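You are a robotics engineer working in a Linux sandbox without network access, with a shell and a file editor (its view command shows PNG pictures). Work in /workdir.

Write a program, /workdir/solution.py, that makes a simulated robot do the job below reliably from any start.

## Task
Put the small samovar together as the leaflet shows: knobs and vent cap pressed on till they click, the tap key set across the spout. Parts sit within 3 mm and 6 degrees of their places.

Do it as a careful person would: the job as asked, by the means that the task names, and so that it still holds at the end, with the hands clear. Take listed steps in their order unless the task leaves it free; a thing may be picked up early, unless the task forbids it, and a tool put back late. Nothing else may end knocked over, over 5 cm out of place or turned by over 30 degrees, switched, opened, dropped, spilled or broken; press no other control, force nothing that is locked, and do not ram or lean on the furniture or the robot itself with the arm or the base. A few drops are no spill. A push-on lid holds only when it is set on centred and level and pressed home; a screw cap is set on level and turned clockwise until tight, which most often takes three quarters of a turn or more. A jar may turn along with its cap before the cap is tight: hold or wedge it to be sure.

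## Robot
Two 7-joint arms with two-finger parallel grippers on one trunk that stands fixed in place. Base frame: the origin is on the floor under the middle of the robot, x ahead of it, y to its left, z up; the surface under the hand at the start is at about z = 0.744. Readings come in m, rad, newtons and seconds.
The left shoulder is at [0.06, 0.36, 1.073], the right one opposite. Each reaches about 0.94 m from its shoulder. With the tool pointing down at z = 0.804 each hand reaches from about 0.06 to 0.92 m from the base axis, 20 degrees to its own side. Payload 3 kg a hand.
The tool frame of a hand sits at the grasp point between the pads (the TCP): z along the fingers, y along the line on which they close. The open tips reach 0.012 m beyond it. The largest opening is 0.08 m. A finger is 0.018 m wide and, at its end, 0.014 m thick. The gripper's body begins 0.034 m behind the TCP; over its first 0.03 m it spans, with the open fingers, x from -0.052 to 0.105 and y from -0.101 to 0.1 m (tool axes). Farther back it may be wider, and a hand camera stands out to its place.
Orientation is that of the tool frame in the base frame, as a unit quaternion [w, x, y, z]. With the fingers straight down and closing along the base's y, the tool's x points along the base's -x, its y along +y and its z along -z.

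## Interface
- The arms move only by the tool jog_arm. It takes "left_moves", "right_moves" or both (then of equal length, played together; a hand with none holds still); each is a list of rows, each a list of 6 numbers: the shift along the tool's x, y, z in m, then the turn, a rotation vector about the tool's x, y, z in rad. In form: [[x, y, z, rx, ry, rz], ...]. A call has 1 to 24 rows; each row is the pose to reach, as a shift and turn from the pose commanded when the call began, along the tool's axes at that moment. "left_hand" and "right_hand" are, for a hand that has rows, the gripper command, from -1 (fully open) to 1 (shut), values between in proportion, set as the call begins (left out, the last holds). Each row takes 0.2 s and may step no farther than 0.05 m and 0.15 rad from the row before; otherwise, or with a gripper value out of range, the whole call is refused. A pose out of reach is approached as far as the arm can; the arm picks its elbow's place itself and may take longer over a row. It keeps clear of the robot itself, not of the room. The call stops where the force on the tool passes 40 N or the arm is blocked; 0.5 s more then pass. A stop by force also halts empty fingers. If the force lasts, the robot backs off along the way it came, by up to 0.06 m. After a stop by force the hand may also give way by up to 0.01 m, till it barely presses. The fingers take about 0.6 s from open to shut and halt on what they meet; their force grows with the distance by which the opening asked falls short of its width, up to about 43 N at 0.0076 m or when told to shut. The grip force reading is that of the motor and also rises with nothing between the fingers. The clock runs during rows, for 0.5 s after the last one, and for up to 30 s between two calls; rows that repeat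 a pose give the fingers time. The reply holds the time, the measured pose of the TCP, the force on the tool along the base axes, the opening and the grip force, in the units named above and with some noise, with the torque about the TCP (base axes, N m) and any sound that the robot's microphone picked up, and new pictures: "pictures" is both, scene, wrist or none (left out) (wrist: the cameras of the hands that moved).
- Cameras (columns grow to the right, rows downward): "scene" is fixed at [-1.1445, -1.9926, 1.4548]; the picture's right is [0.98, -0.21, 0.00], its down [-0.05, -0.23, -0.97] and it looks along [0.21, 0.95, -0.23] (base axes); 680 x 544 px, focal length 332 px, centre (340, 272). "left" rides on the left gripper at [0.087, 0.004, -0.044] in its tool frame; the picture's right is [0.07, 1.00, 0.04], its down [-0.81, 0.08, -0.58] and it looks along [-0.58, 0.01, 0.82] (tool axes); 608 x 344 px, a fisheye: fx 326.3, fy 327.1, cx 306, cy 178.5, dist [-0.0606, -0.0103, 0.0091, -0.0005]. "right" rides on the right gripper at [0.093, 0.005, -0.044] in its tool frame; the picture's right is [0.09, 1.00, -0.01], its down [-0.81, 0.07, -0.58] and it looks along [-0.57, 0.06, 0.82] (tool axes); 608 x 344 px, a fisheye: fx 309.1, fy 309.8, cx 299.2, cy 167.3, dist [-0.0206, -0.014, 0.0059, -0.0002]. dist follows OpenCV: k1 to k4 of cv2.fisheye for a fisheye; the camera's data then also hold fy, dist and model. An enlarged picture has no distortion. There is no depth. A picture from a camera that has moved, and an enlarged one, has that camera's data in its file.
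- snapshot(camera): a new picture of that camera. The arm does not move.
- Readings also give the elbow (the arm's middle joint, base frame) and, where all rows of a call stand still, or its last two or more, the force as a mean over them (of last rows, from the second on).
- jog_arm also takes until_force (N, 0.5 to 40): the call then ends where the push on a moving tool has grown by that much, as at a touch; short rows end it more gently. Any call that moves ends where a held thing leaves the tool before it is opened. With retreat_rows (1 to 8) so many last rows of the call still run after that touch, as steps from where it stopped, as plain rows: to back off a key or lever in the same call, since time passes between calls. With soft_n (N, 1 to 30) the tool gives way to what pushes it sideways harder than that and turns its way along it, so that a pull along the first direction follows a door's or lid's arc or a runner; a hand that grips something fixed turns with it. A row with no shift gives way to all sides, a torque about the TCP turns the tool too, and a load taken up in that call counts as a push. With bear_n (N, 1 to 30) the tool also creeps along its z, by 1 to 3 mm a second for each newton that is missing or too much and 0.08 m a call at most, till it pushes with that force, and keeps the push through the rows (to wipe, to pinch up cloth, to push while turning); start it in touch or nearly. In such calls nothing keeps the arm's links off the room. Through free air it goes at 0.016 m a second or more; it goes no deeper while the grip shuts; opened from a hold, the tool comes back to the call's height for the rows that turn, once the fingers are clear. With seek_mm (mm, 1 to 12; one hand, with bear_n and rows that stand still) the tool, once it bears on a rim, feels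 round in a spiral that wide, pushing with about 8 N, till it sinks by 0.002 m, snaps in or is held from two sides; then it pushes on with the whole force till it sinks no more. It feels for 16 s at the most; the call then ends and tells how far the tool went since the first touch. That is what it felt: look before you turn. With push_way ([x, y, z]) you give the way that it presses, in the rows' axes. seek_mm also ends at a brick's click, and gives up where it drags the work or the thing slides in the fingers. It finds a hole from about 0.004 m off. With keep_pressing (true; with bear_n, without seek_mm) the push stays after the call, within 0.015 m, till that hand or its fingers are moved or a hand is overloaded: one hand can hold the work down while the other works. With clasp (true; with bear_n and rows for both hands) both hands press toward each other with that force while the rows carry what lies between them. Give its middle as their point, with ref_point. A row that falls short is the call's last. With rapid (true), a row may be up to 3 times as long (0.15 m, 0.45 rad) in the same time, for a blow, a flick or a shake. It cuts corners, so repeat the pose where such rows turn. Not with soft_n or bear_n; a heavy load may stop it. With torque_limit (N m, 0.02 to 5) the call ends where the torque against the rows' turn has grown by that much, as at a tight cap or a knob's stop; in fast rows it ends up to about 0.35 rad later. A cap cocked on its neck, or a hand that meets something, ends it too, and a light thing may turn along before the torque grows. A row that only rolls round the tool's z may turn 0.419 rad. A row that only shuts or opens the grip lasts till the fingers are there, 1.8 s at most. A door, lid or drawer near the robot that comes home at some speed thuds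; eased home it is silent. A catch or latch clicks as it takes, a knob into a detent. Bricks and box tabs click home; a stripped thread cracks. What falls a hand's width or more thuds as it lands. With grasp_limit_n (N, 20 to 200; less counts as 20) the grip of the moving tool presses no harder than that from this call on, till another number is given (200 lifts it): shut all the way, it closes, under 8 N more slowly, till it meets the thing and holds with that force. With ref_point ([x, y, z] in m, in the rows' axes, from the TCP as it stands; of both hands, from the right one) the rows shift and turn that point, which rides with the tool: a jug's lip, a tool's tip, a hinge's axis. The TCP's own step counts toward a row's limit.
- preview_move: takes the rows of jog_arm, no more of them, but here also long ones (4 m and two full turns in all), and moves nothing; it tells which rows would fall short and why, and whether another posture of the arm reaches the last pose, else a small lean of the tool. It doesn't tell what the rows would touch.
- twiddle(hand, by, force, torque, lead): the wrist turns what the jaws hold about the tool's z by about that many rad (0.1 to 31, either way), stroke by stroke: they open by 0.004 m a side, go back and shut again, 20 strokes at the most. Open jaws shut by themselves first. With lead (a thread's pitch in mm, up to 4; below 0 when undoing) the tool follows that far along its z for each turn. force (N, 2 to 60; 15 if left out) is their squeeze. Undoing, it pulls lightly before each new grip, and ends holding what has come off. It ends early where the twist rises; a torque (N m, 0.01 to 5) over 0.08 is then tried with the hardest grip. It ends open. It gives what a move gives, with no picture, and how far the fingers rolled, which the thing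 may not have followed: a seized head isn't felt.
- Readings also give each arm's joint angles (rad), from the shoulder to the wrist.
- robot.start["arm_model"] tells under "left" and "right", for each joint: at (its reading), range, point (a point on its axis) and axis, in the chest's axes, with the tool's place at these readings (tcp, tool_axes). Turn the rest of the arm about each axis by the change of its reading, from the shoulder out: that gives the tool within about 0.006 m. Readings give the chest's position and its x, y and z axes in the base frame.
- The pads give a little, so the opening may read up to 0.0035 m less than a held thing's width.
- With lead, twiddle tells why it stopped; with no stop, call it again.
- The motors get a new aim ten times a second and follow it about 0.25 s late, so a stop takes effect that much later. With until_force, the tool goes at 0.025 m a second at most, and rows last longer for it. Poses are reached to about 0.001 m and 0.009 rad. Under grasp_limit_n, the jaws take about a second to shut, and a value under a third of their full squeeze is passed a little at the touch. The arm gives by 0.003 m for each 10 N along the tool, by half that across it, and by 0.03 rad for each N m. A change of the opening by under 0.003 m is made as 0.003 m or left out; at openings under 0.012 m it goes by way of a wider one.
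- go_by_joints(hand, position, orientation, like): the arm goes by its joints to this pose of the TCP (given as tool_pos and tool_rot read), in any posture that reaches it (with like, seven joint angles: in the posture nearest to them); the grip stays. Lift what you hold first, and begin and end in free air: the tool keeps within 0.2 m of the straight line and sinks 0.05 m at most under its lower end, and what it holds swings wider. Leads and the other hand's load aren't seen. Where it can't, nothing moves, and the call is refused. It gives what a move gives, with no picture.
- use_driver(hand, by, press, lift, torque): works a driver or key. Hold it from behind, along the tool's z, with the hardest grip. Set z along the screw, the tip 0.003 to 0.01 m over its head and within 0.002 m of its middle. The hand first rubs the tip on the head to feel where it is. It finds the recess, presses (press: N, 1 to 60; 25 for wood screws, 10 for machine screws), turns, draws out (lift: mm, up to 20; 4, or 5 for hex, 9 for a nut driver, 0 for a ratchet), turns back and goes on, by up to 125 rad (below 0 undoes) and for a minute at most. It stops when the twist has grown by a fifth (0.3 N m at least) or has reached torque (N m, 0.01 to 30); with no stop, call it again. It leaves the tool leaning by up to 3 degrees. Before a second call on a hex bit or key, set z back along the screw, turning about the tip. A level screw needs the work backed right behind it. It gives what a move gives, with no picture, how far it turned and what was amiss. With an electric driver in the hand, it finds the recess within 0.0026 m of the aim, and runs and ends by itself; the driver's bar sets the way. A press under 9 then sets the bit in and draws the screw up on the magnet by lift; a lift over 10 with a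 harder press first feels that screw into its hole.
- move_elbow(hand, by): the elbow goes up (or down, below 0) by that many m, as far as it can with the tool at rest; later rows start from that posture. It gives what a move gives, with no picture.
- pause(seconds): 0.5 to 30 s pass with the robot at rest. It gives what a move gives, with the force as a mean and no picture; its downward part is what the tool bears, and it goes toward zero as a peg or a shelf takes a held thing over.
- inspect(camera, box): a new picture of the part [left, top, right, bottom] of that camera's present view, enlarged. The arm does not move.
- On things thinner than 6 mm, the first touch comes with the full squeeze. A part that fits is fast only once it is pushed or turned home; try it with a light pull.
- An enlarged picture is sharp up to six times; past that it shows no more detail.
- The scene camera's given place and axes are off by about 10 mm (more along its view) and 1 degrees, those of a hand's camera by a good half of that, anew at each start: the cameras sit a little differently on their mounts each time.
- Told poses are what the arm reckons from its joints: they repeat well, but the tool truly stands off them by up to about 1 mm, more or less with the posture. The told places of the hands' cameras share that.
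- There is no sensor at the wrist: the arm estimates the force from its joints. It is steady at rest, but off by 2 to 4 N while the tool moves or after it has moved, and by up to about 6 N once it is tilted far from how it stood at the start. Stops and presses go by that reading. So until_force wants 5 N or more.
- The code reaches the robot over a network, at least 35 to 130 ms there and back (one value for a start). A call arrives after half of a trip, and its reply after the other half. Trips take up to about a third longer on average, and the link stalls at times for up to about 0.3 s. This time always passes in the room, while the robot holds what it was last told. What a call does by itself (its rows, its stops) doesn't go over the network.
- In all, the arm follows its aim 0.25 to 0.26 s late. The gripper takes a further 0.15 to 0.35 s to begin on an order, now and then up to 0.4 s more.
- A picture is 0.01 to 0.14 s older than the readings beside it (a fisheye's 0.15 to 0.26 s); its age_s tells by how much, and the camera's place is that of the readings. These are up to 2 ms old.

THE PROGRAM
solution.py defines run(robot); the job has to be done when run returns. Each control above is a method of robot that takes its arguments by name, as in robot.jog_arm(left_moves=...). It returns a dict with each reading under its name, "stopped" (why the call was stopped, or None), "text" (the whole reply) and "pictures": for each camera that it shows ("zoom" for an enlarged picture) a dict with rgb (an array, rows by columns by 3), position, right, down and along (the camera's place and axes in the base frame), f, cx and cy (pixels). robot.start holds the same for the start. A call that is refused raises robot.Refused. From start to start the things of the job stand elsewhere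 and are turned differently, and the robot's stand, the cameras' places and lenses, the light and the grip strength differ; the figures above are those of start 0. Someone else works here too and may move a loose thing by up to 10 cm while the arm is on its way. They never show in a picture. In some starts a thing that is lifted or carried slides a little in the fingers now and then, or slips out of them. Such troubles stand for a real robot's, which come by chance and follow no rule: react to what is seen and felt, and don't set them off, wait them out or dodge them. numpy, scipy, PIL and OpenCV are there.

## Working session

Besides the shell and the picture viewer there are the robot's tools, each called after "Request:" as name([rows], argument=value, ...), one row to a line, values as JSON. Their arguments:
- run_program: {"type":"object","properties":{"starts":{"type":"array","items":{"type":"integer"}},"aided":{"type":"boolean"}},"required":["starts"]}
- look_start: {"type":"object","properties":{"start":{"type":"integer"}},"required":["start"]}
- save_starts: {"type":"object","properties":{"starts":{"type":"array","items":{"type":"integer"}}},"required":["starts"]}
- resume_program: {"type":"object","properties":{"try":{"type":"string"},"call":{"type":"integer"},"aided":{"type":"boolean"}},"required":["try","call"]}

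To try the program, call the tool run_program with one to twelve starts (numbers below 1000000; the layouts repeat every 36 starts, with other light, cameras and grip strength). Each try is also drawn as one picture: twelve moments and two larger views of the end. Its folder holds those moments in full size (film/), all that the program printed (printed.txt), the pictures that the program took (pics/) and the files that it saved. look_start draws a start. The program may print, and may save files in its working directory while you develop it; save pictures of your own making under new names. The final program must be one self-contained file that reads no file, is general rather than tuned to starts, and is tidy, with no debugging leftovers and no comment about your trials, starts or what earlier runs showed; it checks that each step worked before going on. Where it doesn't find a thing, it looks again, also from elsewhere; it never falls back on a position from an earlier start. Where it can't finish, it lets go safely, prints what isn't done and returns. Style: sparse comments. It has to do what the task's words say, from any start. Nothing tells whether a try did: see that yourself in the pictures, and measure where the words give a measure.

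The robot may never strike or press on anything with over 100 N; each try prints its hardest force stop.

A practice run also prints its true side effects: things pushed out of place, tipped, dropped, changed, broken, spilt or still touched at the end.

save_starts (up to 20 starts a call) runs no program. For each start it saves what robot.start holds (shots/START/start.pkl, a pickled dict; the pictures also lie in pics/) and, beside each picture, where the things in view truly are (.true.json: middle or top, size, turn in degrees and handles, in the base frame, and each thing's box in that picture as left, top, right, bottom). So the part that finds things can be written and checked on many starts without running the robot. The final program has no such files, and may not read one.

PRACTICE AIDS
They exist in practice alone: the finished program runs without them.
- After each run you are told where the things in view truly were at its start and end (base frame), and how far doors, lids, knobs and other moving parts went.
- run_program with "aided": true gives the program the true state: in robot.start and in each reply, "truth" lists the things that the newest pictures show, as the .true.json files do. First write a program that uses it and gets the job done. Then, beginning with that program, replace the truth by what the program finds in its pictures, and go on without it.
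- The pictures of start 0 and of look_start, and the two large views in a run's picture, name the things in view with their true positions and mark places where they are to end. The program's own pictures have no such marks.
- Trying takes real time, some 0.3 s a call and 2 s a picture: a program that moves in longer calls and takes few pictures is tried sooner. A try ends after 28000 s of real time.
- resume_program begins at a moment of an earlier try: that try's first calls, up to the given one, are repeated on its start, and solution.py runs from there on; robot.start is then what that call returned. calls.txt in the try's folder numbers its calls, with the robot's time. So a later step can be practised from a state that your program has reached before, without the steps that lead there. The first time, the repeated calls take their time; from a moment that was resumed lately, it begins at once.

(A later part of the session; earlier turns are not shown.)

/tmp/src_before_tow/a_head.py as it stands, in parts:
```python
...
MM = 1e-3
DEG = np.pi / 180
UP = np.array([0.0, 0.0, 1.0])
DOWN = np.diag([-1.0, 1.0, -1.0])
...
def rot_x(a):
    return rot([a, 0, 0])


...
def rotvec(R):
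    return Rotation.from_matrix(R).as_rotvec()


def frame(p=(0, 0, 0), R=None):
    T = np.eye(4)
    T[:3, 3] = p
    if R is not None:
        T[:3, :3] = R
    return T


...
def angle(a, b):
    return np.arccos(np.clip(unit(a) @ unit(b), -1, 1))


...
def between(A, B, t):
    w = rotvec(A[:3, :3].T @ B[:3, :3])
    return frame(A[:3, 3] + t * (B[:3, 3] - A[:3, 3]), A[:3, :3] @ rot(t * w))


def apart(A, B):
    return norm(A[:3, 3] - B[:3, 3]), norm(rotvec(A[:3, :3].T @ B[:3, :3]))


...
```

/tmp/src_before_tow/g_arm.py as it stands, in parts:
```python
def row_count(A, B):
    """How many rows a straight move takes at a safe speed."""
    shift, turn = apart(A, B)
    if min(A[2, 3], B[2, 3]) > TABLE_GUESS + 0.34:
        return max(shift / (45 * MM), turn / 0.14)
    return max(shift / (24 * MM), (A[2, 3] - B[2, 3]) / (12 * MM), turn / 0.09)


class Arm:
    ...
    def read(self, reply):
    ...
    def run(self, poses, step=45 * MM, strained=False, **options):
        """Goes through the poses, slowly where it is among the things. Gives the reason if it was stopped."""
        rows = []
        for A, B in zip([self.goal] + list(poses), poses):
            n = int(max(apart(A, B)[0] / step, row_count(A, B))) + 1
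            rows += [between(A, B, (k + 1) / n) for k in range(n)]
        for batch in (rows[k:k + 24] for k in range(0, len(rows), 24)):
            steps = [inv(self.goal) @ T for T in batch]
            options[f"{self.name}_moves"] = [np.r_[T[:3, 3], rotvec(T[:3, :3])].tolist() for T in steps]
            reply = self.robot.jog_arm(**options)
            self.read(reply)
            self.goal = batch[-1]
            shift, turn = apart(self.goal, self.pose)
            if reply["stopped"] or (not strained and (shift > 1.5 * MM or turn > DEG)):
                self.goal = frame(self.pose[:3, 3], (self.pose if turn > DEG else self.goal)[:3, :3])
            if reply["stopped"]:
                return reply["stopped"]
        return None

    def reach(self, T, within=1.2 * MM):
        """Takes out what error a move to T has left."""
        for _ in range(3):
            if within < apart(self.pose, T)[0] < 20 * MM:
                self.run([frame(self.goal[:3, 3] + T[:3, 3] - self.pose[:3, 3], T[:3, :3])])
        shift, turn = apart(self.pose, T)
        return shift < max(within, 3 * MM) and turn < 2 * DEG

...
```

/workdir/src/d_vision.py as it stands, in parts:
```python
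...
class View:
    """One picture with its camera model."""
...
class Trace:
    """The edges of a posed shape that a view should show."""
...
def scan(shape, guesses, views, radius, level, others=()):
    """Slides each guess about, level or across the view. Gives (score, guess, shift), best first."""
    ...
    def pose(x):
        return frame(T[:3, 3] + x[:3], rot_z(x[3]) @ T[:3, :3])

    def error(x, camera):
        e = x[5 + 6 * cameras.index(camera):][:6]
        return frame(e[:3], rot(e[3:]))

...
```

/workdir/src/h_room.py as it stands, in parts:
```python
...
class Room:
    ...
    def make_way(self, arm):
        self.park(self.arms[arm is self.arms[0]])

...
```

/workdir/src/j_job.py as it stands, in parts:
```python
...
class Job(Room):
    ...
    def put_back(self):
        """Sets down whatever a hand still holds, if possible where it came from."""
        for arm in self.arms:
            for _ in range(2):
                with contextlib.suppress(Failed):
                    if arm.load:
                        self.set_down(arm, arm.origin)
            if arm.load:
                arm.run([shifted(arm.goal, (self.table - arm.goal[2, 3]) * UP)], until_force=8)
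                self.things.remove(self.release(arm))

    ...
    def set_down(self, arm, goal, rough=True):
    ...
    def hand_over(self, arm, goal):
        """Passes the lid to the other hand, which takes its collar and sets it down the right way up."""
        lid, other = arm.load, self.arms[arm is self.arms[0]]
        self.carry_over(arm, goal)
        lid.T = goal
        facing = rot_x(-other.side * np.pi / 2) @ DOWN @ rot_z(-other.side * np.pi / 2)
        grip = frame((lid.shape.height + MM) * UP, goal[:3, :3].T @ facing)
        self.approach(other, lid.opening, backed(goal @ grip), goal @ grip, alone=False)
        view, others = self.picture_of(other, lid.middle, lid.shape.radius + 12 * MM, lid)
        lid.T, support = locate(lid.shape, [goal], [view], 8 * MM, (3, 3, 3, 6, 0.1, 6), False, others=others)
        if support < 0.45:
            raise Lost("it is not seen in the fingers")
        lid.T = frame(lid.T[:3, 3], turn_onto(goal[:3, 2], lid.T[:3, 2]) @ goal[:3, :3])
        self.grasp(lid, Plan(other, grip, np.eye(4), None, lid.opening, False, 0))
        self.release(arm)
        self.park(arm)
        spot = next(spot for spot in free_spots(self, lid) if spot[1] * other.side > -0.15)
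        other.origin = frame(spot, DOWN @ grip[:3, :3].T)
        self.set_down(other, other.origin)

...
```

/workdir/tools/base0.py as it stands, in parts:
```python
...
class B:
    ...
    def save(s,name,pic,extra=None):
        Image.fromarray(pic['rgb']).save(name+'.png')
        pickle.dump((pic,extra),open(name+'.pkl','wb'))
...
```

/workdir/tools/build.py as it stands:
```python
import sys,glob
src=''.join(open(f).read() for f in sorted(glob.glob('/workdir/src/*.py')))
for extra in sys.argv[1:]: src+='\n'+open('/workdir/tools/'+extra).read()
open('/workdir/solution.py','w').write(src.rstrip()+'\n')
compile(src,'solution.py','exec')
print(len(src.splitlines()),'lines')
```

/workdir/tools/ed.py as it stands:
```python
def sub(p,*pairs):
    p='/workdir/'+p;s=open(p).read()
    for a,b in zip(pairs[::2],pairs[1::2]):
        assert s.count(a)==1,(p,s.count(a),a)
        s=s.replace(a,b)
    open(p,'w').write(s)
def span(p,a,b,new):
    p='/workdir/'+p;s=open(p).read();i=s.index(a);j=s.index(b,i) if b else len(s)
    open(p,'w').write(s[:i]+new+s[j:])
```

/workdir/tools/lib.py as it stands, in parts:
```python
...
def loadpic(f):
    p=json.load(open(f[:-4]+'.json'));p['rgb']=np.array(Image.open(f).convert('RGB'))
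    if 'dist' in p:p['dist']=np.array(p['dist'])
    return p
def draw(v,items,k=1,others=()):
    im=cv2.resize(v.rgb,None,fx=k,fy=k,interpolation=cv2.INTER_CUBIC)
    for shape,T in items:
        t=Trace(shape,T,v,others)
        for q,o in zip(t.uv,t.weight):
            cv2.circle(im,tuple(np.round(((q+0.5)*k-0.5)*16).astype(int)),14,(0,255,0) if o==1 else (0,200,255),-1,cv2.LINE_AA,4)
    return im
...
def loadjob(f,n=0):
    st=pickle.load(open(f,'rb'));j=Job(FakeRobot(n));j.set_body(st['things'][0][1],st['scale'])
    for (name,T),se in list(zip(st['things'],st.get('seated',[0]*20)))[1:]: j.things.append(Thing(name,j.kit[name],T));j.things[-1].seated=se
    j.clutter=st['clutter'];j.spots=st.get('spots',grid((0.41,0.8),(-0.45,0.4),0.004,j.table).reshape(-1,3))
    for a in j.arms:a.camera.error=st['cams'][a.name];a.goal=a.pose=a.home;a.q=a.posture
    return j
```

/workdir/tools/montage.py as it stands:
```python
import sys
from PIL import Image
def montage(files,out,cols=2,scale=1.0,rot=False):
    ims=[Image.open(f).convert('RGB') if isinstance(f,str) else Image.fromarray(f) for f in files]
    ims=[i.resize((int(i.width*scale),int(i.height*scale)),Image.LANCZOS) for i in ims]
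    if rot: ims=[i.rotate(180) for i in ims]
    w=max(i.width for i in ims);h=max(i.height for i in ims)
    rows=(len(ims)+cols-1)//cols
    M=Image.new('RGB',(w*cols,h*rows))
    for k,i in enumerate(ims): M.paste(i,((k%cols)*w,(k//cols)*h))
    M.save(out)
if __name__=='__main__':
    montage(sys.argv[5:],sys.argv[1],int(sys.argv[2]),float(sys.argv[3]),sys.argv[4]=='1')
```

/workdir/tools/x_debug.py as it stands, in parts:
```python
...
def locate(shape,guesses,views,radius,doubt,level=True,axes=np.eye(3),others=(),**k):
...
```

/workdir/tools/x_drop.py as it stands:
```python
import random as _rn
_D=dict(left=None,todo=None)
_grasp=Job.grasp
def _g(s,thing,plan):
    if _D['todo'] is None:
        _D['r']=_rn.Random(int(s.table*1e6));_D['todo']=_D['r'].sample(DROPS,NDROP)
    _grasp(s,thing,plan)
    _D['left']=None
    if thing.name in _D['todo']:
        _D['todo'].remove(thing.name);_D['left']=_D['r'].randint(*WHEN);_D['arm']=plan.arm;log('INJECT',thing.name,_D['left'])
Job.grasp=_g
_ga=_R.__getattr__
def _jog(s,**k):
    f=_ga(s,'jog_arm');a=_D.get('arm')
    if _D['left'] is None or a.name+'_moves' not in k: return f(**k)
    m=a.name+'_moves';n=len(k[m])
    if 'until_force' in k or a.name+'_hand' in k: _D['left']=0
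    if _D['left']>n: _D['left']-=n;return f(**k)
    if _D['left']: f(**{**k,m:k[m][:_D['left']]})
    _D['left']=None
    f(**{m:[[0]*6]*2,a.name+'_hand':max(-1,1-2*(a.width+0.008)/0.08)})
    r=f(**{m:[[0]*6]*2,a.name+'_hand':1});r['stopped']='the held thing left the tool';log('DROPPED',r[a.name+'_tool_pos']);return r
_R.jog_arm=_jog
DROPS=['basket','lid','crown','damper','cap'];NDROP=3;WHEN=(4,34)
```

View /workdir/runs/030_start46/film.png

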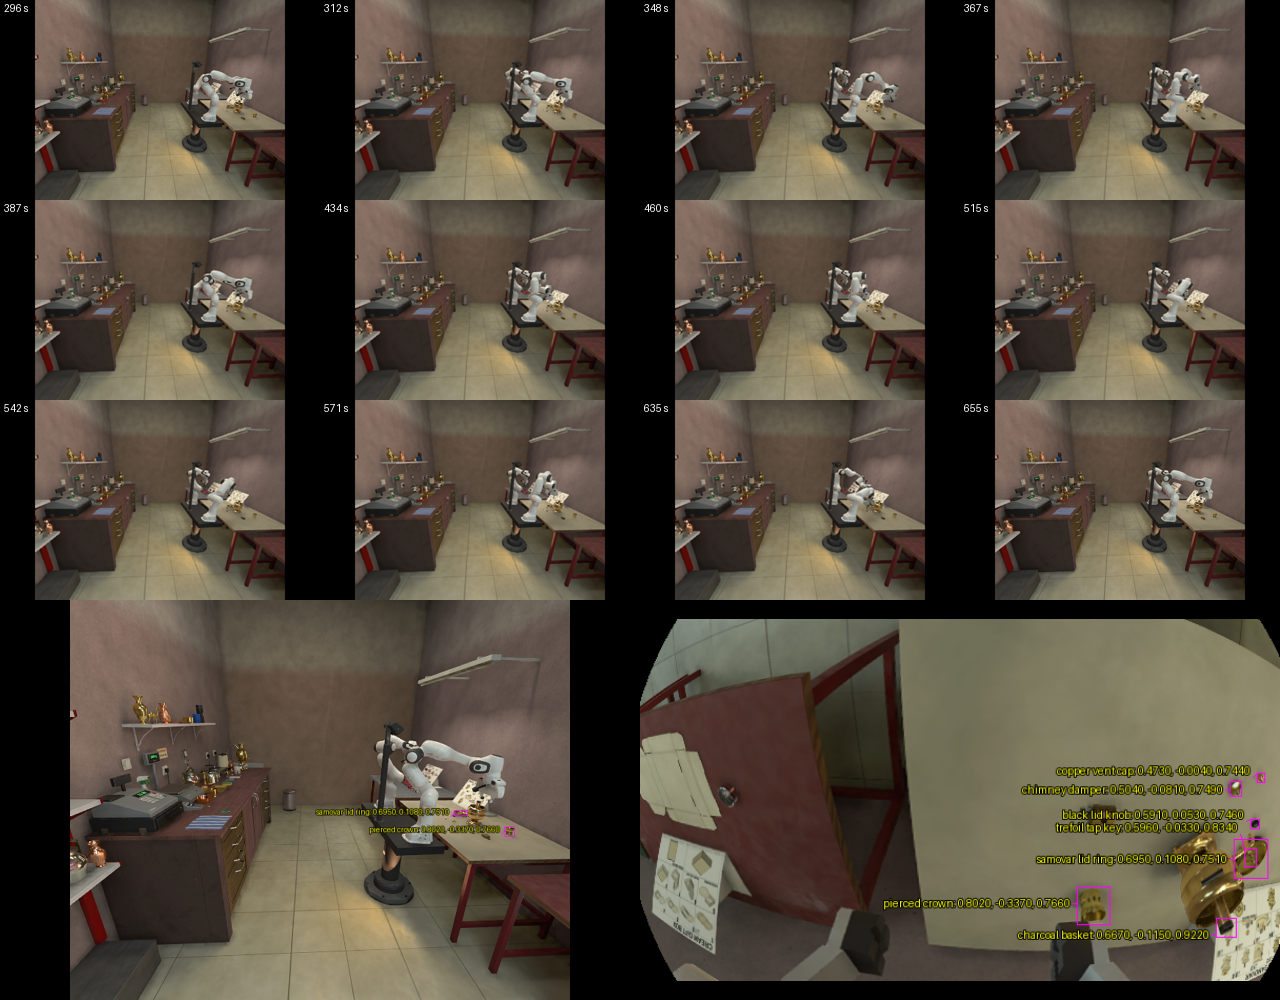

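View /workdir/runs/030_start46/fit004.jpg

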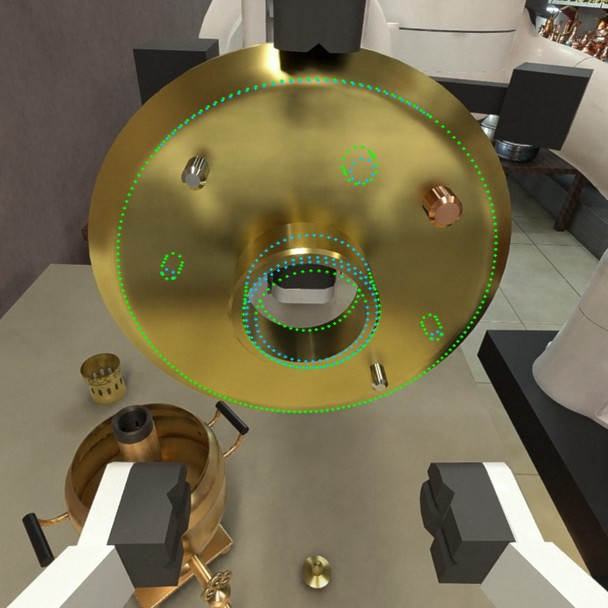

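```bash
cd /workdir; cat src/d_vision.py; ls runs/030_start46/pics | tail -8
```

```text
# ---------------------------------------------------------------- vision

class Camera:
    """How a hand camera truly sits against its told place."""

    def __init__(self):
        self.error = np.eye(4)


class View:
    """One picture with its camera model."""

    def __init__(self, picture, camera):
        u, _, v = np.linalg.svd(np.c_[picture["right"], picture["down"], picture["along"]])
        self.told = frame(picture["position"], u @ v)
        self.camera = camera
        self.rgb = np.asarray(picture["rgb"], np.uint8)
        self.size = np.array(self.rgb.shape[1::-1])
        self.f = np.array([picture["f"], picture.get("fy", picture["f"])])
        self.centre = np.array([picture["cx"], picture["cy"]])
        self.dist = picture["dist"] if picture.get("model") == "fisheye" else None
        self.tone = cv2.GaussianBlur(16 * np.sqrt(self.rgb.astype(np.float32) + 8), (0, 0), 0.8)

    @property
    def T(self):
        return self.told @ self.camera.error

    @property
    def eye(self):
        return self.T[:3, 3]

    def bend(self, t):
        return t * np.polyval(np.r_[self.dist[::-1], 1], t * t)

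    def pixels(self, Y):
        """Pixels of points given in the camera's own frame."""
        if self.dist is None:
            return self.centre + self.f * Y[..., :2] / np.maximum(Y[..., 2:], 1e-3)
        r = norm(Y[..., :2])[..., None] + 1e-12
        t = np.minimum(np.arctan2(r, Y[..., 2:]), 1.5)
        return self.centre + self.f * self.bend(t) * Y[..., :2] / r

    def project(self, X):
        return self.pixels(carry(inv(self.T), X))

    def inside(self, uv, border=3):
        return ((uv >= border) & (uv <= self.size - 1 - border)).all(-1)

    def pixel_size(self, X):
        return norm(X - self.eye) / self.f[0]

    @lru_cache(6)
    def gaps(self):
        """Distance in pixels to the nearest edge, for each of eight edge directions."""
        gx, gy = (cv2.Scharr(self.tone, cv2.CV_32F, a, 1 - a, scale=1 / 32) for a in (1, 0))
        xx, yy, xy = (gx * gx).sum(2), (gy * gy).sum(2), (gx * gy).sum(2)
        way = 0.5 * np.arctan2(2 * xy, xx - yy)
        size = 20 * np.sqrt((xx + yy + np.hypot(xx - yy, 2 * xy)) / 2)
        low = max(40.0, 3.5 * float(np.percentile(size, 25)))
        edge = cv2.Canny((size * np.cos(way)).astype(np.int16), (size * np.sin(way)).astype(np.int16),
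                         low, 1.7 * low, L2gradient=True) > 0
        return np.array([
            cv2.distanceTransform((~edge | (np.cos(2 * way - k * np.pi / 4) < 0.72)).astype(np.uint8), cv2.DIST_L2, 3)
            for k in range(8)])

    @lru_cache(6)
    def pull(self, blur):
        """Nearness to an edge by direction, lessened where edges crowd and nil along the border."""
        near = np.exp(-0.5 * (np.minimum(self.gaps(), 6 * blur) / blur) ** 2)
        box = (int(12 * blur) | 1,) * 2
        return np.array([np.pad((m - 0.6 * cv2.blur(m, box))[1:-1, 1:-1], 1) for m in near])

    @lru_cache(12)
    def bare(self):
        """Where a whole picture shows the bare table top."""
        fine, broad = (norm(np.concatenate(np.gradient(tone, axis=(0, 1)), 2))
                       for tone in (self.tone, cv2.GaussianBlur(self.tone, (0, 0), 2.5)))
        sharp = cv2.GaussianBlur(fine - 1.15 * broad, (0, 0), 0.7) > max(1.3, 2.2 * np.percentile(fine, 25))
        labels, n = ndimage.label(ndimage.distance_transform_edt(~sharp) > 3.5)
        votes = np.bincount(self.sample(labels, self.project(grid(*WORK_AREA, 0.01, TABLE_GUESS)), 0).ravel(),
                            minlength=n + 1)
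        votes[0] = 0
        tones = np.array([ndimage.mean(self.tone[..., c], labels, np.arange(n + 1)) for c in range(3)]).T
        main = tones[votes.argmax()]
        alike = (norm(unit(tones) - unit(main)) < 0.015) & (np.abs(norm(tones) / norm(main) - 1) < 0.15)
        core = ((np.bincount(labels.ravel()) > 5000) & (votes > 40) & alike)[labels]
        return ndimage.distance_transform_edt(~core) <= 3 if core.any() else core

    def sample(self, image, uv, outside):
        seen = self.inside(uv, 0)
        uv = np.where(seen[..., None], uv, 0).round().astype(int)
        return np.where(seen, image[uv[..., 1], uv[..., 0]], outside)

    def silhouette(self, shape, T):
        mask = np.zeros(self.rgb.shape[:2], np.uint8)
        for rings in shape.rings:
            uv = np.clip(self.project(carry(T, rings)), -4000, 4000).round().astype(np.int32)
            for a, b in zip(uv, uv[1:]):
                cv2.fillConvexPoly(mask, cv2.convexHull(np.r_[a, b]), 1)
        return mask


class Trace:
    """The edges of a posed shape that a view should show."""

    def __init__(self, shape, T, view, others=(), count=170):
        eye = carry(inv(T), view.eye)
        pixel = view.pixel_size(carry(T, shape.middle))
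        step = max(min(shape.radius, 250 * pixel) * 2 * np.pi / count, pixel)
        X, tangents, outline = shape.edges(eye, step)
        keep = view.inside(view.project(carry(T, X)))
        keep[keep] = ~shape.hides(X[keep], eye)
        for other, pose in others:
            keep[keep] = ~other.hides(carry(inv(pose) @ T, X[keep]), carry(inv(pose), view.eye))
        self.view, self.X = view, X[keep]
        self.uv = view.project(carry(T, self.X))
        along = unit(view.project(carry(T, self.X + 1e-4 * tangents[keep])) - self.uv)
        self.normal = np.c_[-along[:, 1], along[:, 0]]
        self.way = np.round(heading(self.normal.T) * 8 / np.pi).astype(int) % 8
        self.weight = np.where(outline[keep], 1.0, 0.5)
        self.length = self.weight.sum() * step
        self.tolerance = np.hypot(1.4, 0.12 * MM / pixel)

    def support(self):
        """The share of these edges that the picture has."""
        u, v = self.uv.round().astype(int).T
        near = np.exp(-0.5 * (self.view.gaps()[self.way, v, u] / self.tolerance) ** 2)
        return (near * self.weight).sum() / (self.weight.sum() + 5)

    def slide(self, shifts, blur):
        """How well the edges match at each of many pixel shifts."""
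        u, v = ((self.uv[:, k].round().astype(int) + shifts[:, k, None].round().astype(int)).clip(0, size - 1)
                for k, size in enumerate(self.view.size))
        near = self.view.pull(blur)[self.way, v, u]
        return near @ self.weight / (self.weight.sum() + 5)

    def offsets(self, reach):
        """How far along its normal each point's edge lies, and how much it counts."""
        if not len(self.X):
            return np.zeros(0), np.zeros(0)
        k = np.arange(-reach - 1, reach + 1.01, 0.5)
        line = self.uv[:, None] + self.normal[:, None] * k[:, None]
        side = (self.normal[:, ::-1] * [1.3, -1.3])[:, None]
        tone = sum(cv2.remap(self.view.tone, (line + s * side).astype(np.float32), None, cv2.INTER_LINEAR,
                             borderMode=cv2.BORDER_REPLICATE) for s in (-1, 0, 1)) / 3
        g = norm(tone[:, 2:] - tone[:, :-2])
        a, b, c, k = g[:, :-2], g[:, 1:-1], g[:, 2:], k[2:-2]
        merit = ((b >= c) & (b > a)) * b / (b + 12) * np.exp(-0.5 * (k / (0.7 * reach)) ** 2)
        best = np.arange(len(g)), merit.argmax(1)
        a, b, c = a[best], b[best], c[best]
        off = k[best[1]] + 0.25 * np.clip((a - c) / np.minimum(a - 2 * b + c, -1e-6), -1, 1)
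        trust = (merit[best] > 0) * np.clip((b - 2) / 4, 0, 1)
        return off, self.weight * trust / (1 + (off / max(0.7, reach / 2.5)) ** 2) ** 2


def nudged(T, pivot, x, axes=np.eye(3)):
    """T shifted by x[:3] and turned by x[3:] about a point of its own, both along the given axes."""
    c = carry(T, pivot)
    R = rot(axes @ x[3:6])
    return frame(c - R @ c + axes @ x[:3], R) @ T


def adjust(shape, views, place, x, doubt, reaches, others=(), count=170):
    """Fits parameters x to the pictures' edges. place(x, k) is the shape's pose for view k."""
    x = np.array(x, float)
    for reach in reaches:
        H, g = np.diag(doubt ** -2.0), -x / doubt ** 2
        for k, view in enumerate(views):
            trace = Trace(shape, place(x, k), view, others, count)
            off, weight = trace.offsets(reach)
            moved = np.array([carry(place(x + 1e-5 * e, k), trace.X) for e in np.eye(len(x))])
            J = ((view.project(moved) - trace.uv) * trace.normal).sum(2) / 1e-5
            weight = weight / max(2.0, reach / 2) ** 2
            H, g = H + (J * weight) @ J.T, g + J @ (weight * off)
        x += np.linalg.solve(H, g)
    return x


def disc_grid(radius, step):
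    k = np.arange(-np.floor(radius / step), np.floor(radius / step) + 1) * step
    points = np.stack(np.meshgrid(k, k), -1).reshape(-1, 2)
    return points[norm(points) <= radius]


def scan(shape, guesses, views, radius, level, others=()):
    """Slides each guess about, level or across the view. Gives (score, guess, shift), best first."""
    middle = carry(guesses[0], shape.middle)
    pixel = min(view.pixel_size(middle) for view in views)
    blur = float(np.clip(np.round(max(shape.radius / 40, radius / 30) / pixel), 2, 6))
    across = unit(np.cross(middle - views[0].eye, views[0].T[:3, 1]))
    plane = np.eye(3)[:2] if level else np.array([across, unit(np.cross(across, middle - views[0].eye))])
    shifts = disc_grid(radius, 1.2 * blur * pixel) @ plane
    found = []
    for T in guesses:
        middle = carry(T, shape.middle)
        score = np.mean([Trace(shape, T, view, others, 90).slide(
            view.project(middle + shifts) - view.project(middle), blur) for view in views], 0)
        found.append((score.max(), T, shifts[score.argmax()]))
    return sorted(found, key=lambda f: -f[0])


def locate(shape, guesses, views, radius, doubt, level=True, axes=np.eye(3), others=(), tries=3):
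    """The pose near one of the guesses that fits the views best, and its support.

    doubt gives how far the truth may be from a guess along and about the axes, in mm and degrees.
    """
    doubt = np.array(doubt) * np.repeat([MM, DEG], 3)
    pixel = min(view.pixel_size(carry(guesses[0], shape.middle)) for view in views)
    widest = np.clip((1.5 * MM + shape.radius / 20) / pixel, 6, 30)
    reaches = np.r_[widest, widest, np.geomspace(widest, 2, 9), 2].round()
    fits = []
    for _, guess, shift in scan(shape, guesses, views, radius, level, others)[:tries]:
        def place(x, _=0):
            return nudged(guess, shape.middle, x, axes)
        start = np.r_[shift @ axes, 0, 0, 0]
        fits.append(place(adjust(shape, views, place, start, doubt, reaches, others)))

    def support(T):
        return np.mean([Trace(shape, T, view, others).support() for view in views])

    T = max(fits, key=support)
    if shape.pinned:
        T = turn_by_pins(shape, T, views[0], others, 15 if doubt[5] < 15 * DEG else 180)
    return T, support(T)


def turn_by_pins(shape, T, view, others, span):
    """Turns a disc about its axis to where the picture shows its pins, if it does."""
    disc, pins = Shape(shape.lathes[:1], shape.scale), Shape(shape.lathes[1:], shape.scale)

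    def support(degrees):
        return Trace(pins, T @ spun(degrees * DEG), view, [*others, (disc, T)], 600).support()

    best = max(range(-span, span), key=support)
    best = max(best + np.arange(-0.8, 0.9, 0.2), key=support)
    return T @ spun(best * DEG) if support(best) > 0.48 else T


def relief(views, table):
    """Cells of the table top, and how high what stands on each may be."""
    cells = grid(*TABLE_AREA, CELL, table)
    heights = np.zeros(cells.shape[:2])
    solid = np.ones(heights.shape, bool)
    for level in np.r_[5:70:5, 70:301:15] * MM:
        for view in views:
            solid[solid] = ~view.sample(view.bare(), view.project(cells[solid] + level * UP), False)
        heights[solid] = level
    return cells, heights


def on_bare(X, views):
    """The share of these points that lie before bare table in the pictures, leaving out the worst."""
    shares = sorted(view.sample(view.bare(), view.project(X), False).mean() for view in views)
    return sum(shares[:-1]) / max(len(shares) - 1, 1)


def specks(X, views):
    """Which of these points lie in a small island of the bare table in two pictures or more."""
    count = 0
    for view in views:
        labels, _ = ndimage.label(~view.bare())
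        areas = np.bincount(labels.ravel())
        count += view.sample(((areas > 40) & (areas < 600))[labels], view.project(X), False)
    return count > 1


def sighting(shape, T, view):
    """Where one picture alone puts a shape that is roughly at T."""
    ray = unit(carry(T, shape.middle) - view.eye)
    guesses = [shifted(T, d * MM * ray) for d in (0, -12, 12, -24, 24)]
    return locate(shape, guesses, [view], 30 * MM, (20, 20, 20, 0.5, 0.5, 3), level=False, tries=2)


def calibrate(shape, T, views, reaches, sightings=()):
    """Fits an upright shape's place and size along with the cameras' seats. Gives its pose and scale."""
    cameras = list(dict.fromkeys(view.camera for view in views))

    def pose(x):
        return frame(T[:3, 3] + x[:3], rot_z(x[3]) @ T[:3, :3])

    def error(x, camera):
        e = x[5 + 6 * cameras.index(camera):][:6]
        return frame(e[:3], rot(e[3:]))

    def place(x, k):
        view = views[k]
        return view.T @ inv(view.told @ error(x, view.camera)) @ pose(x) @ np.diag([1 + x[4]] * 3 + [1])

    def misfit(x):
        X = shape.corners[::50]
        return np.concatenate([x / doubt] + [
            (view.project(carry(place(x, k), X)) - view.project(carry(seen, X))).ravel()
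            * support ** 2 * view.pixel_size(T[:3, 3]) / MM
            for k, (view, (seen, support)) in enumerate(zip(views, sightings))])

    x = np.concatenate([np.zeros(5)] + [np.r_[c.error[:3, 3], rotvec(c.error[:3, :3])] for c in cameras])
    doubt = np.r_[0.03, 0.03, 0.02, 0.3, 0.05, np.tile([5 * MM, 5 * MM, 12 * MM] + [0.6 * DEG] * 3, len(cameras))]
    if sightings:
        x = least_squares(misfit, x, x_scale=doubt, loss="soft_l1").x
    x = adjust(shape, views, place, x, doubt, reaches, count=240)
    for camera in cameras:
        camera.error = error(x, camera)
    return pose(x), shape.scale * (1 + x[4])


def tap_support(body, T, views):
    """How well the pictures bear out the tap, which alone tells the body's front from its back."""
    traces = [Trace(Shape(body.lathes[1::3], body.scale), T, view, [(body, T)], 600) for view in views]
    return sum(trace.support() * trace.length for trace in traces) / sum(trace.length + MM for trace in traces)


def tap_first(body, T, views):
    return max((T, T @ spun(np.pi)), key=lambda T: tap_support(body, T, views))


def body_spot(views):
    """The spot on the table that best holds something bulky with free room round it."""
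    spots = grid(*WORK_AREA, 0.01, TABLE_GUESS).reshape(-1, 1, 3)

    def empty(radius, heights):
        ring = [radius * rot_z(a * DEG)[0] + z * UP for a in range(0, 360, 20) for z in heights]
        return sum(view.sample(view.bare(), view.project(spots + ring), False) for view in views)

    merit = (empty(0.115, (0.05, 0.11)) > 0).mean(1) - empty(0.05, (0.09, 0.12, 0.15)).mean(1)
    return spots[merit.argmax(), 0]


def find_body(views):
    """A first pose and scale of the body, from whole pictures."""
    spot = body_spot(views)
    lathes = make_kit(1.0)["body"].lathes
    trunks = [Shape(lathes[:1], scale) for scale in (0.92, 0.96, 1.0, 1.04, 1.08)]
    (_, T, shift), trunk = max(((scan(trunk, [frame(spot + z * UP) for z in (-0.01, 0, 0.01)], views, 0.05, True)[0],
                                 trunk) for trunk in trunks), key=lambda f: f[0][0])
    T, scale = calibrate(trunk, shifted(T, shift), views, (10, 10, 8, 8, 6, 6, 4, 4, 3, 3))
    trunk, fittings = Shape(lathes[:1], scale), Shape(lathes[1:], scale)
    turns = scan(fittings, [T @ spun(a * DEG) for a in range(0, 360, 4)], views, 0, True, [(trunk, T)])
    T = max(turns, key=lambda f: f[0] - on_bare(carry(f[1], fittings.cloud), views))[1]
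    T, scale = calibrate(Shape(lathes, scale), T, views, (6, 4, 4, 3, 3, 2))
    return tap_first(Shape(lathes, scale), T, views), scale


300_zoom.json
300_zoom.png
305_zoom.json
305_zoom.png
317_zoom.json
317_zoom.png
329_zoom.json
329_zoom.png
```

```bash
cd /workdir/tools; cat lib.py; cat > t39.py <<'EOF'
from lib import *
import glob,json
d='../runs/030_start46'
j=loadjob(d+'/end.pkl')
f=[f for f in sorted(glob.glob(d+'/pics/*_zoom.png'))][-2]
print(f)
a=j.arms[0]
v=View(loadpic(f),a.camera);print(v.eye,a.camera.error[:3,3])
goal=frame([0.54,0,j.table+0.42],rot_x(np.pi/2)@DOWN)
sh=j.kit['lid']
g=[goal@frame(z*MM*UP,rot_x(t*DEG)) for z in range(-12,13,6) for t in (0,-10,10)]
T,s=locate(sh,g,[v],12*MM,(4,4,4,8,0.1,8),False,tries=6)
print(s,(T-goal)[:3,3],angle(T[:3,2],goal[:3,2])/DEG,T[:3,2])
im=v.rgb.copy();t=Trace(sh,T,v)
for q in t.uv:cv2.circle(im,tuple(np.round(q).astype(int)),1,(0,255,0),-1)
Image.fromarray(im).save('../view/a.png')
EOF
OMP_NUM_THREADS=1 python t39.py
```

```text
import pickle,glob,sys,json,time,os
for _f in sorted(glob.glob('/workdir/src/*.py')): exec(compile(open(_f).read(),_f,'exec'))
from PIL import Image
sys.path.insert(0,'/workdir/tools')
from montage import montage
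np.set_printoptions(precision=4,suppress=True,linewidth=160)
def loadpic(f):
    p=json.load(open(f[:-4]+'.json'));p['rgb']=np.array(Image.open(f).convert('RGB'))
    if 'dist' in p:p['dist']=np.array(p['dist'])
    return p
def draw(v,items,k=1,others=()):
    im=cv2.resize(v.rgb,None,fx=k,fy=k,interpolation=cv2.INTER_CUBIC)
    for shape,T in items:
        t=Trace(shape,T,v,others)
        for q,o in zip(t.uv,t.weight):
            cv2.circle(im,tuple(np.round(((q+0.5)*k-0.5)*16).astype(int)),14,(0,255,0) if o==1 else (0,200,255),-1,cv2.LINE_AA,4)
    return im
def truth(s):
    seen={}
    for c in ['scene','left','right']:
        for t in json.load(open(f'/workdir/shots/{s}/pics/000_{c}.true.json'))['things']: seen[(t['name'],tuple(t['centre']))]=t
    return list(seen.values())
def survey(s,run='008',cams=None):
    cams=cams or dict(left=Camera(),right=Camera())
    return [View(loadpic(f),cams[f[:-4].split('_')[-1]]) for f in sorted(glob.glob(f'/workdir/runs/{run}_start{s}/pics/*t.png')) if '/000_' not in f]
def body_truth(s):
    b=[t for t in truth(s) if t['name']=='samovar body'][0];sc=b['size'][2]/0.2181;h=(b['yaw']-90)*DEG
    return np.array(b['centre'][:2])-0.037*sc*np.array([np.cos(h),np.sin(h)]),h,sc,b['foot_top_z'][0]
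class FakeRobot:
    def __init__(s,n): s.start=pickle.load(open(f'/workdir/shots/{n}/start.pkl','rb'))
def loadjob(f,n=0):
    st=pickle.load(open(f,'rb'));j=Job(FakeRobot(n));j.set_body(st['things'][0][1],st['scale'])
    for (name,T),se in list(zip(st['things'],st.get('seated',[0]*20)))[1:]: j.things.append(Thing(name,j.kit[name],T));j.things[-1].seated=se
    j.clutter=st['clutter'];j.spots=st.get('spots',grid((0.41,0.8),(-0.45,0.4),0.004,j.table).reshape(-1,3))
    for a in j.arms:a.camera.error=st['cams'][a.name];a.goal=a.pose=a.home;a.q=a.posture
    return j
../runs/030_start46/pics/317_zoom.png
[0.5468 0.1197 1.2436] [-0.0075 -0.0034  0.0032]
0.39051183760128466 [-0.0014 -0.0103  0.0017] 2.3983570054949106 [-0.007   0.9991  0.0413]
```

View /workdir/runs/030_start46/pics/317_zoom.png

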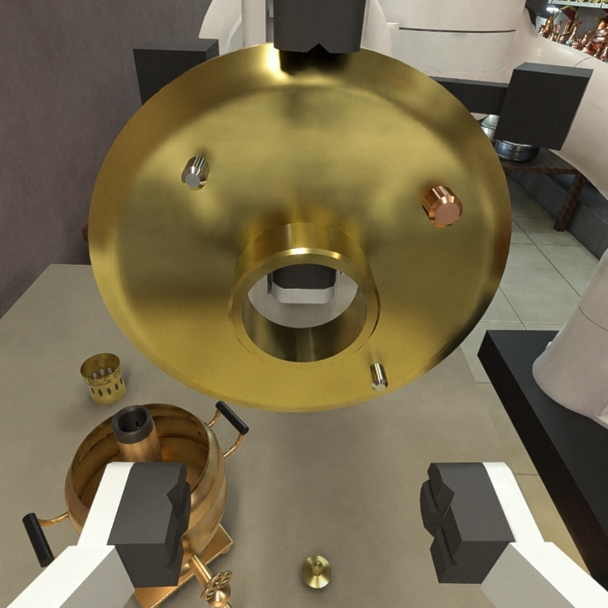

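```bash
cd /workdir; cat runs/030_start46/pics/317_zoom.json; cat src/b_lathe.py
```

```text
{"position": [0.5394, 0.1245, 1.2431], "right": [-0.9994, 0.0241, 0.0273], "down": [-0.007, 0.609, -0.7931], "along": [-0.0358, -0.7928, -0.6085], "f": 435.0, "cx": 295.1, "cy": 310.8, "age_s": 0.245}# ---------------------------------------------------------------- shapes

class Lathe:
    """A solid of revolution. The profile runs anticlockwise in (radius, height), in mm."""

    def __init__(self, profile, at=(0, 0, 0), R=None, crease=35):
        p = np.array(profile, float) * MM
        self.T = frame(np.array(at) * MM, R)
        self.Ti = inv(self.T)
        self.a, self.b = p, np.roll(p, -1, 0)
        d = unit(self.b - self.a)
        self.n = np.c_[d[:, 1], -d[:, 0]]
        before = np.roll(d, 1, 0)
        self.convex = before[:, 0] * d[:, 1] - before[:, 1] * d[:, 0] > 0
        self.sharp = (before * d).sum(1) < np.cos(crease * DEG)
        self.face = self.a[:, 0] + self.b[:, 0] > 0

    def edges(self, eye, step):
        """Points, tangents and an outline flag for the edges that face the eye."""
        e = carry(self.Ti, eye)
        rho, phi = np.hypot(e[0], e[1]), heading(e)
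        amp = self.n[:, 0] * rho
        off = self.n[:, 1] * (e[2] - self.a[:, 1]) - self.n[:, 0] * self.a[:, 0]
        count = np.ceil(2 * np.pi * self.a[:, 0] / step).astype(int)
        i, t = spread(count)
        t = 2 * np.pi * t
        here = amp[i] * np.cos(t) + off[i] > 0
        before = amp[i - 1] * np.cos(t) + off[i - 1] > 0
        outline = (here != before) & self.convex[i]
        keep = outline | (here & before & self.sharp[i])
        i, t, outline = i[keep], t[keep] + phi, outline[keep]
        rings = revolve(self.a[i], t)
        along_rings = np.c_[-np.sin(t), np.cos(t), 0 * t]

        grazed = self.face & (np.abs(off) < np.abs(amp))
        i, u = spread(np.round(norm(self.b - self.a) / step + 0.2).astype(int) * grazed)
        t = np.arccos(-off[i] / amp[i])
        i, u, t = np.r_[i, i], np.r_[u, u], phi + np.r_[t, -t]
        d = self.b[i] - self.a[i]
        flanks = revolve(self.a[i] + u[:, None] * d, t)
        tangents = np.r_[along_rings, revolve(unit(d), t)] @ self.T[:3, :3].T
        return carry(self.T, np.r_[rings, flanks]), tangents, np.r_[outline, np.ones(len(t), bool)]

    def hides(self, X, eye, skip=0.5 * MM):
        """Whether the solid lies between each point and the eye."""
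        X = carry(self.Ti, X)
        D = unit(carry(self.Ti, eye) - X)
        n = self.n[self.face]
        a = self.a[self.face] - 0.02 * MM * n
        d = (self.b - self.a)[self.face]
        nr, nz = np.where(np.abs(n[:, 0]) < 1e-3, 1e-3, n[:, 0]), n[:, 1]
        r0 = a[:, 0] - nz / nr * (X[:, 2:] - a[:, 1])
        r1 = -nz / nr * D[:, 2:]
        A = (D[:, :2] ** 2).sum(1)[:, None] - r1 ** 2 + 1e-15
        B = (X[:, :2] * D[:, :2]).sum(1)[:, None] - r0 * r1
        disc = B ** 2 - A * ((X[:, :2] ** 2).sum(1)[:, None] - r0 ** 2)
        root = np.sqrt(np.maximum(disc, 0))
        hit = np.zeros(len(X), bool)
        for t in ((-B - root) / A, (-B + root) / A):
            u = ((r0 + r1 * t - a[:, 0]) * d[:, 0] + (X[:, 2:] + D[:, 2:] * t - a[:, 1]) * d[:, 1])
            hit |= ((disc > 0) & (t > skip) & (u >= 0) & (u <= (d ** 2).sum(1))).any(1)
        return hit

    def surface(self, step):
        i, u = spread(np.floor(norm(self.b - self.a) / step).astype(int) * self.face)
        rz = np.r_[self.a, self.a[i] + u[:, None] * (self.b - self.a)[i]]
        i, t = spread(np.ceil(2 * np.pi * rz[:, 0] / step + 4).astype(int))
        return carry(self.T, revolve(rz[i], 2 * np.pi * t))

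    def rings(self, n=20):
        t = np.arange(n) * 2 * np.pi / n
        X = revolve(np.repeat(self.a, n, 0), np.tile(t, len(self.a)))
        return carry(self.T, X).reshape(len(self.a), n, 3)


def spread(count):
    """For each index, so many evenly spaced fractions of one."""
    i = np.repeat(np.arange(len(count)), count)
    k = np.arange(len(i)) - np.repeat(np.cumsum(count) - count, count)
    return i, (k + 0.5) / count[i]


def revolve(rz, t):
    return np.c_[rz[:, 0] * np.cos(t), rz[:, 0] * np.sin(t), rz[:, 1]]


def rod(radius, length, at, R=None):
    h = length / 2
    return Lathe([(0, -h), (radius, -h), (radius, h), (0, h)], at, R)


def hoop(radius, wire, at):
    t = (np.arange(10) + 0.25) * np.pi / 5
    return Lathe(np.c_[radius + wire * np.cos(t), wire * np.sin(t)], at, rot_y(np.pi / 2), crease=90)
```

```bash
cd /workdir/tools; python - <<'EOF'
from ed import *
sub('tools/t39.py','''g=[goal@frame(z*MM*UP,rot_x(t*DEG)) for z in range(-12,13,6) for t in (0,-10,10)]
T,s=locate(sh,g,[v],12*MM,(4,4,4,8,0.1,8),False,tries=6)''','''g=[goal@frame(z*MM*UP,rot_x(t*DEG)) for z in range(-10,31,5) for t in (0,-10,10)]
T,s=locate(sh,g,[v],25*MM,(6,6,6,8,0.1,8),False,tries=6)''')
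EOF
OMP_NUM_THREADS=1 python t39.py; sed -n 113,124p ../runs/030_start46/calls.txt
```

```text
../runs/030_start46/pics/317_zoom.png
[0.5468 0.1197 1.2436] [-0.0075 -0.0034  0.0032]
0.4136796951073131 [-0.0021 -0.0093  0.0024] 1.8048156462838667 [-0.0095  0.9995  0.03  ]
113 247.6 s jog_arm
114 248.6 s jog_arm
115 254.1 s jog_arm
116 255.2 s pause
117 255.3 s inspect
118 255.6 s inspect
119 256.7 s jog_arm
120 257.5 s jog_arm
121 261.5 s jog_arm
122 262.8 s jog_arm
123 264.2 s jog_arm
124 265.3 s pause
```

View /workdir/view/a.png

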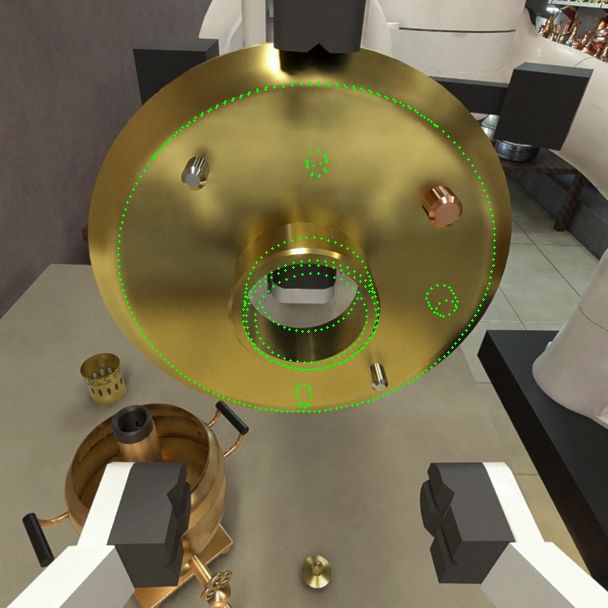

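```bash
cd /workdir/tools; cat >> t39.py <<'EOF'
print(sh.scale)
for z in range(-10,31,5):
    G=goal@frame(z*MM*UP)
    T,s=locate(sh,[G],[v],25*MM,(6,6,6,8,0.1,8),False,tries=6)
    sc=scan(sh,[G],[v],25*MM,False)[0]
    print(z,round(sc[0],2),sc[2],round(s,2),(T-goal)[:3,3],T[:3,2])
Image.fromarray(draw(v,[(sh,goal)])).save('../view/a.png')
EOF
OMP_NUM_THREADS=1 python t39.py
```

```text
../runs/030_start46/pics/317_zoom.png
[0.5468 0.1197 1.2436] [-0.0075 -0.0034  0.0032]
0.4136796951073131 [-0.0021 -0.0093  0.0024] 1.8048156462838667 [-0.0095  0.9995  0.03  ]
0.9287399542302246
-10 0.44 [-0.002  -0.0011  0.0017] 0.41 [-0.0021 -0.0095  0.0023] [-0.009   0.9994  0.0345]
-5 0.43 [-0.0019 -0.0023  0.0031] 0.41 [-0.0021 -0.0093  0.0024] [-0.0098  0.9995  0.03  ]
0 0.36 [-0.0018 -0.0046  0.0059] 0.4 [-0.0022 -0.0093  0.0035] [-0.0178  0.9986  0.0498]
5 0.3 [ 0.0019 -0.0071  0.0083] 0.33 [ 0.0017 -0.0038  0.0076] [-0.0124  0.9999  0.0098]
10 0.32 [ 0.0002 -0.0129  0.0146] 0.71 [0.0007 0.0013 0.0132] [-0.0104  0.9999  0.0007]
15 0.38 [ 0.0001 -0.0141  0.0151] 0.71 [0.0007 0.0013 0.0132] [-0.0104  0.9999  0.0007]
20 0.36 [ 0.0001 -0.0155  0.0157] 0.71 [0.0007 0.0013 0.0132] [-0.0104  0.9999  0.0007]
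25 0.29 [ 0.0001 -0.0169  0.0162] 0.71 [0.0007 0.0013 0.0132] [-0.0104  0.9999  0.0007]
30 0.24 [ 0.0133 -0.0146  0.012 ] 0.14 [0.013  0.017  0.0125] [ 0.0251  0.9996 -0.0111]
```

View /workdir/view/a.png

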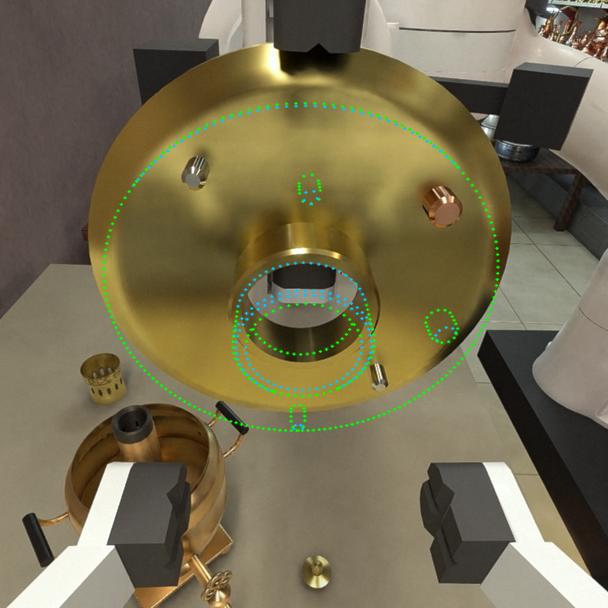

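```bash
cd /workdir/tools; python - <<'EOF'
from ed import *
sub('src/j_job.py','''        lid.T = goal
        facing''','''        lid.T = goal = arm.pose @ arm.hold
        facing''',
'''                    if arm.load:
                        self.set_down(arm, arm.origin)''','''                    if arm.load:
                        self.make_way(arm)
                        self.set_down(arm, arm.origin)''',
'''        lid.T, support = locate(lid.shape, [goal], [view], 8 * MM, (3, 3, 3, 6, 0.1, 6), False, others=others)''',
'''        guesses = [goal @ frame(z * MM * UP) for z in (0, 5, -5)]
        lid.T, support = locate(lid.shape, guesses, [view], 8 * MM, (3, 3, 3, 6, 0.1, 6), False, others=others)''')
span('src/g_arm.py','        rows = []\n','    def reach','''        while len(poses):
            rows = []
            for A, B in zip([self.goal, *poses], poses):
                n = int(max(apart(A, B)[0] / step, row_count(A, B))) + 1
                rows += [between(A, B, (k + 1) / n) for k in range(n)]
            rows, poses = rows[:24], rows[24:]
            steps = [inv(self.goal) @ T for T in rows]
            options[f"{self.name}_moves"] = [np.r_[T[:3, 3], rotvec(T[:3, :3])].tolist() for T in steps]
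            reply = self.robot.jog_arm(**options)
            self.read(reply)
            self.goal = rows[-1]
            shift, turn = apart(self.goal, self.pose)
            if reply["stopped"] or (not strained and (shift > 1.5 * MM or turn > DEG)):
                self.goal = frame(self.pose[:3, 3], (self.pose if turn > DEG else self.goal)[:3, :3])
            if reply["stopped"] or (poses and shift > 30 * MM):
                return reply["stopped"] or "it fell short"
        return None

''')
EOF
cd ..; python tools/build.py x_debug.py; sed -n 108,116p runs/030_start46/calls.txt; grep -n "rightSHORT\|leftSHORT" runs/02[2-7]*/log.txt | cut -c1-260 | sed 's/F \[[^]]*\]//' | head -20; head -3 runs/030_start46/calls.txt; wc -l runs/030_start46/calls.txt
```

```text
2257 lines
108 241.2 s jog_arm
109 242.3 s pause
110 242.4 s inspect
111 243.6 s jog_arm
112 245.8 s jog_arm
113 247.6 s jog_arm
114 248.6 s jog_arm
115 254.1 s jog_arm
116 255.2 s pause
runs/026_start55/log.txt:101:[319 765s]     jog r until=15 [0.5904, -0.1059, 1.0872]  w 0.028 0.0 rightSHORT: row 13 (row 13: the arm is stretched; short by 0.011 m and 0.0 rad)
1 2.5 s jog_arm
2 7.7 s jog_arm
3 10.1 s jog_arm
286 runs/030_start46/calls.txt
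```

Request:
resume_program(try="027_start46", call=141, aided=true)

```text
start 46: the program ran to its end; ended at 1022 s after 338 calls; force stops 0; side effects: none; picture: runs/031_start46/film.png
truly, at the start (base frame, m): trefoil tap key middle [0.676, -0.258, 0.763], turned 20.0 degrees; charcoal basket middle [0.639, 0.096, 0.766], turned -91.0 degrees; samovar lid ring middle [0.712, 0.259, 0.751], turned -144.0 degrees; chimney damper middle [0.504, -0.081, 0.749], turned -78.0 degrees; pierced crown middle [0.802, -0.337, 0.766], turned -90.0 degrees; black lid knob middle [0.591, 0.053, 0.746], turned 113.0 degrees; black lid knob middle [0.755, 0.076, 0.746], turned -172.0 degrees; copper vent cap middle [0.473, -0.004, 0.744], turned 148.0 degrees; small samovar leaflet middle [0.942, 0.273, 0.869], turned -92.0 degrees; samovar body middle [0.645, -0.09, 0.839], turned -139.0 degrees
truly, at the end (base frame, m): trefoil tap key middle [0.596, -0.033, 0.834], turned -139.0 degrees; charcoal basket middle [0.667, -0.115, 0.922], turned -110.0 degrees; samovar lid ring middle [0.667, -0.115, 0.911], turned -139.0 degrees; chimney damper middle [0.667, -0.115, 0.956], turned -72.0 degrees; pierced crown middle [0.667, -0.115, 0.938], turned -64.0 degrees; black lid knob middle [0.701, -0.087, 0.92], turned 71.0 degrees; black lid knob middle [0.634, -0.144, 0.92], turned 172.0 degrees; copper vent cap middle [0.639, -0.082, 0.916], turned 159.0 degrees
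key: it is not to be seen
basket: it is not to be seen
The samovar is put together.
```

```bash
cd /workdir; grep -v "go_ \|None None" runs/031_start46/log.txt | sed 's/F \[[^]]*\]//' | cut -c1-170 | sed -n '/pick lid/,/fit lid/p'
```

```text
[131 648s]   fit003 pick lid sup 0.74 d=[-0.6  0.1  0. ] r=[ 0. -0. -0.]
[131 648s] identify lid 0.72 [0.696  0.1073 0.7515] tilt 180
[134 654s]     jog r grasp=45 [0.6589, 0.1173, 0.7555]  w 0.0462 37.1 
[142 675s]   fit004 hand_over lid sup 0.72 d=[0.1 0.9 1. ] r=[-0.   0.   0.4]
[145 680s]     jog l grasp=45 [0.5404, 0.0287, 1.1703]  w 0.0403 37.0 
[156 713s]     jog l until=7 [0.5001, 0.1879, 0.766]  w 0.0403 37.0 
[160 716s] identify lid 0.82 [0.4997 0.1887 0.7513] tilt 0
[160 716s] hand_over 
[160 716s]   plan lid [0.4997 0.1887 0.7513] -> [ 0.6669 -0.1156  0.8979] False left cost 0.6 lean 0/0 1.1s
[164 723s]   fit005 pick lid sup 0.83 d=[ 0.2 -0.2  0. ] r=[-0.  -0.  -0.1]
[164 723s] identify lid 0.82 [0.4999 0.1885 0.7513] tilt 0
[167 729s]     jog l grasp=45 [0.4996, 0.1885, 0.7645]  w 0.0405 37.4 
[172 739s]   fit006 look_at_seat body sup 0.73 d=[-0.2  0.4  0. ] r=[-0.  0. -0.]
[173 739s]   fit007 look_at_load lid sup 0.81 d=[-0.2  0.4  0.5] r=[-0.  -0.1 -0.1]
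[175 744s]     jog l until=7 [0.667, -0.1156, 0.9243]  w 0.0405 36.4 stopped in row 16 (left hand): TOUCH
[179 748s]   fit008 look_at_result lid sup 0.84 d=[0.2 0.1 0.3] r=[-0.1 -0.1  0.1]
[179 748s] fit lid 
```

```bash
cd /workdir; sed -i '$ d' tools/x_drop.py; echo "DROPS=['key','knob','basket','lid','crown','damper','cap'];NDROP=3;WHEN=(4,34)" >> tools/x_drop.py; python tools/build.py x_debug.py x_drop.py; rm -rf runs/00[2-7]* runs/009* runs/01[0-6]*; df -h /workdir | tail -1
```

```text
2282 lines
/dev/vda        252G  4.4G   77G   6% /
```

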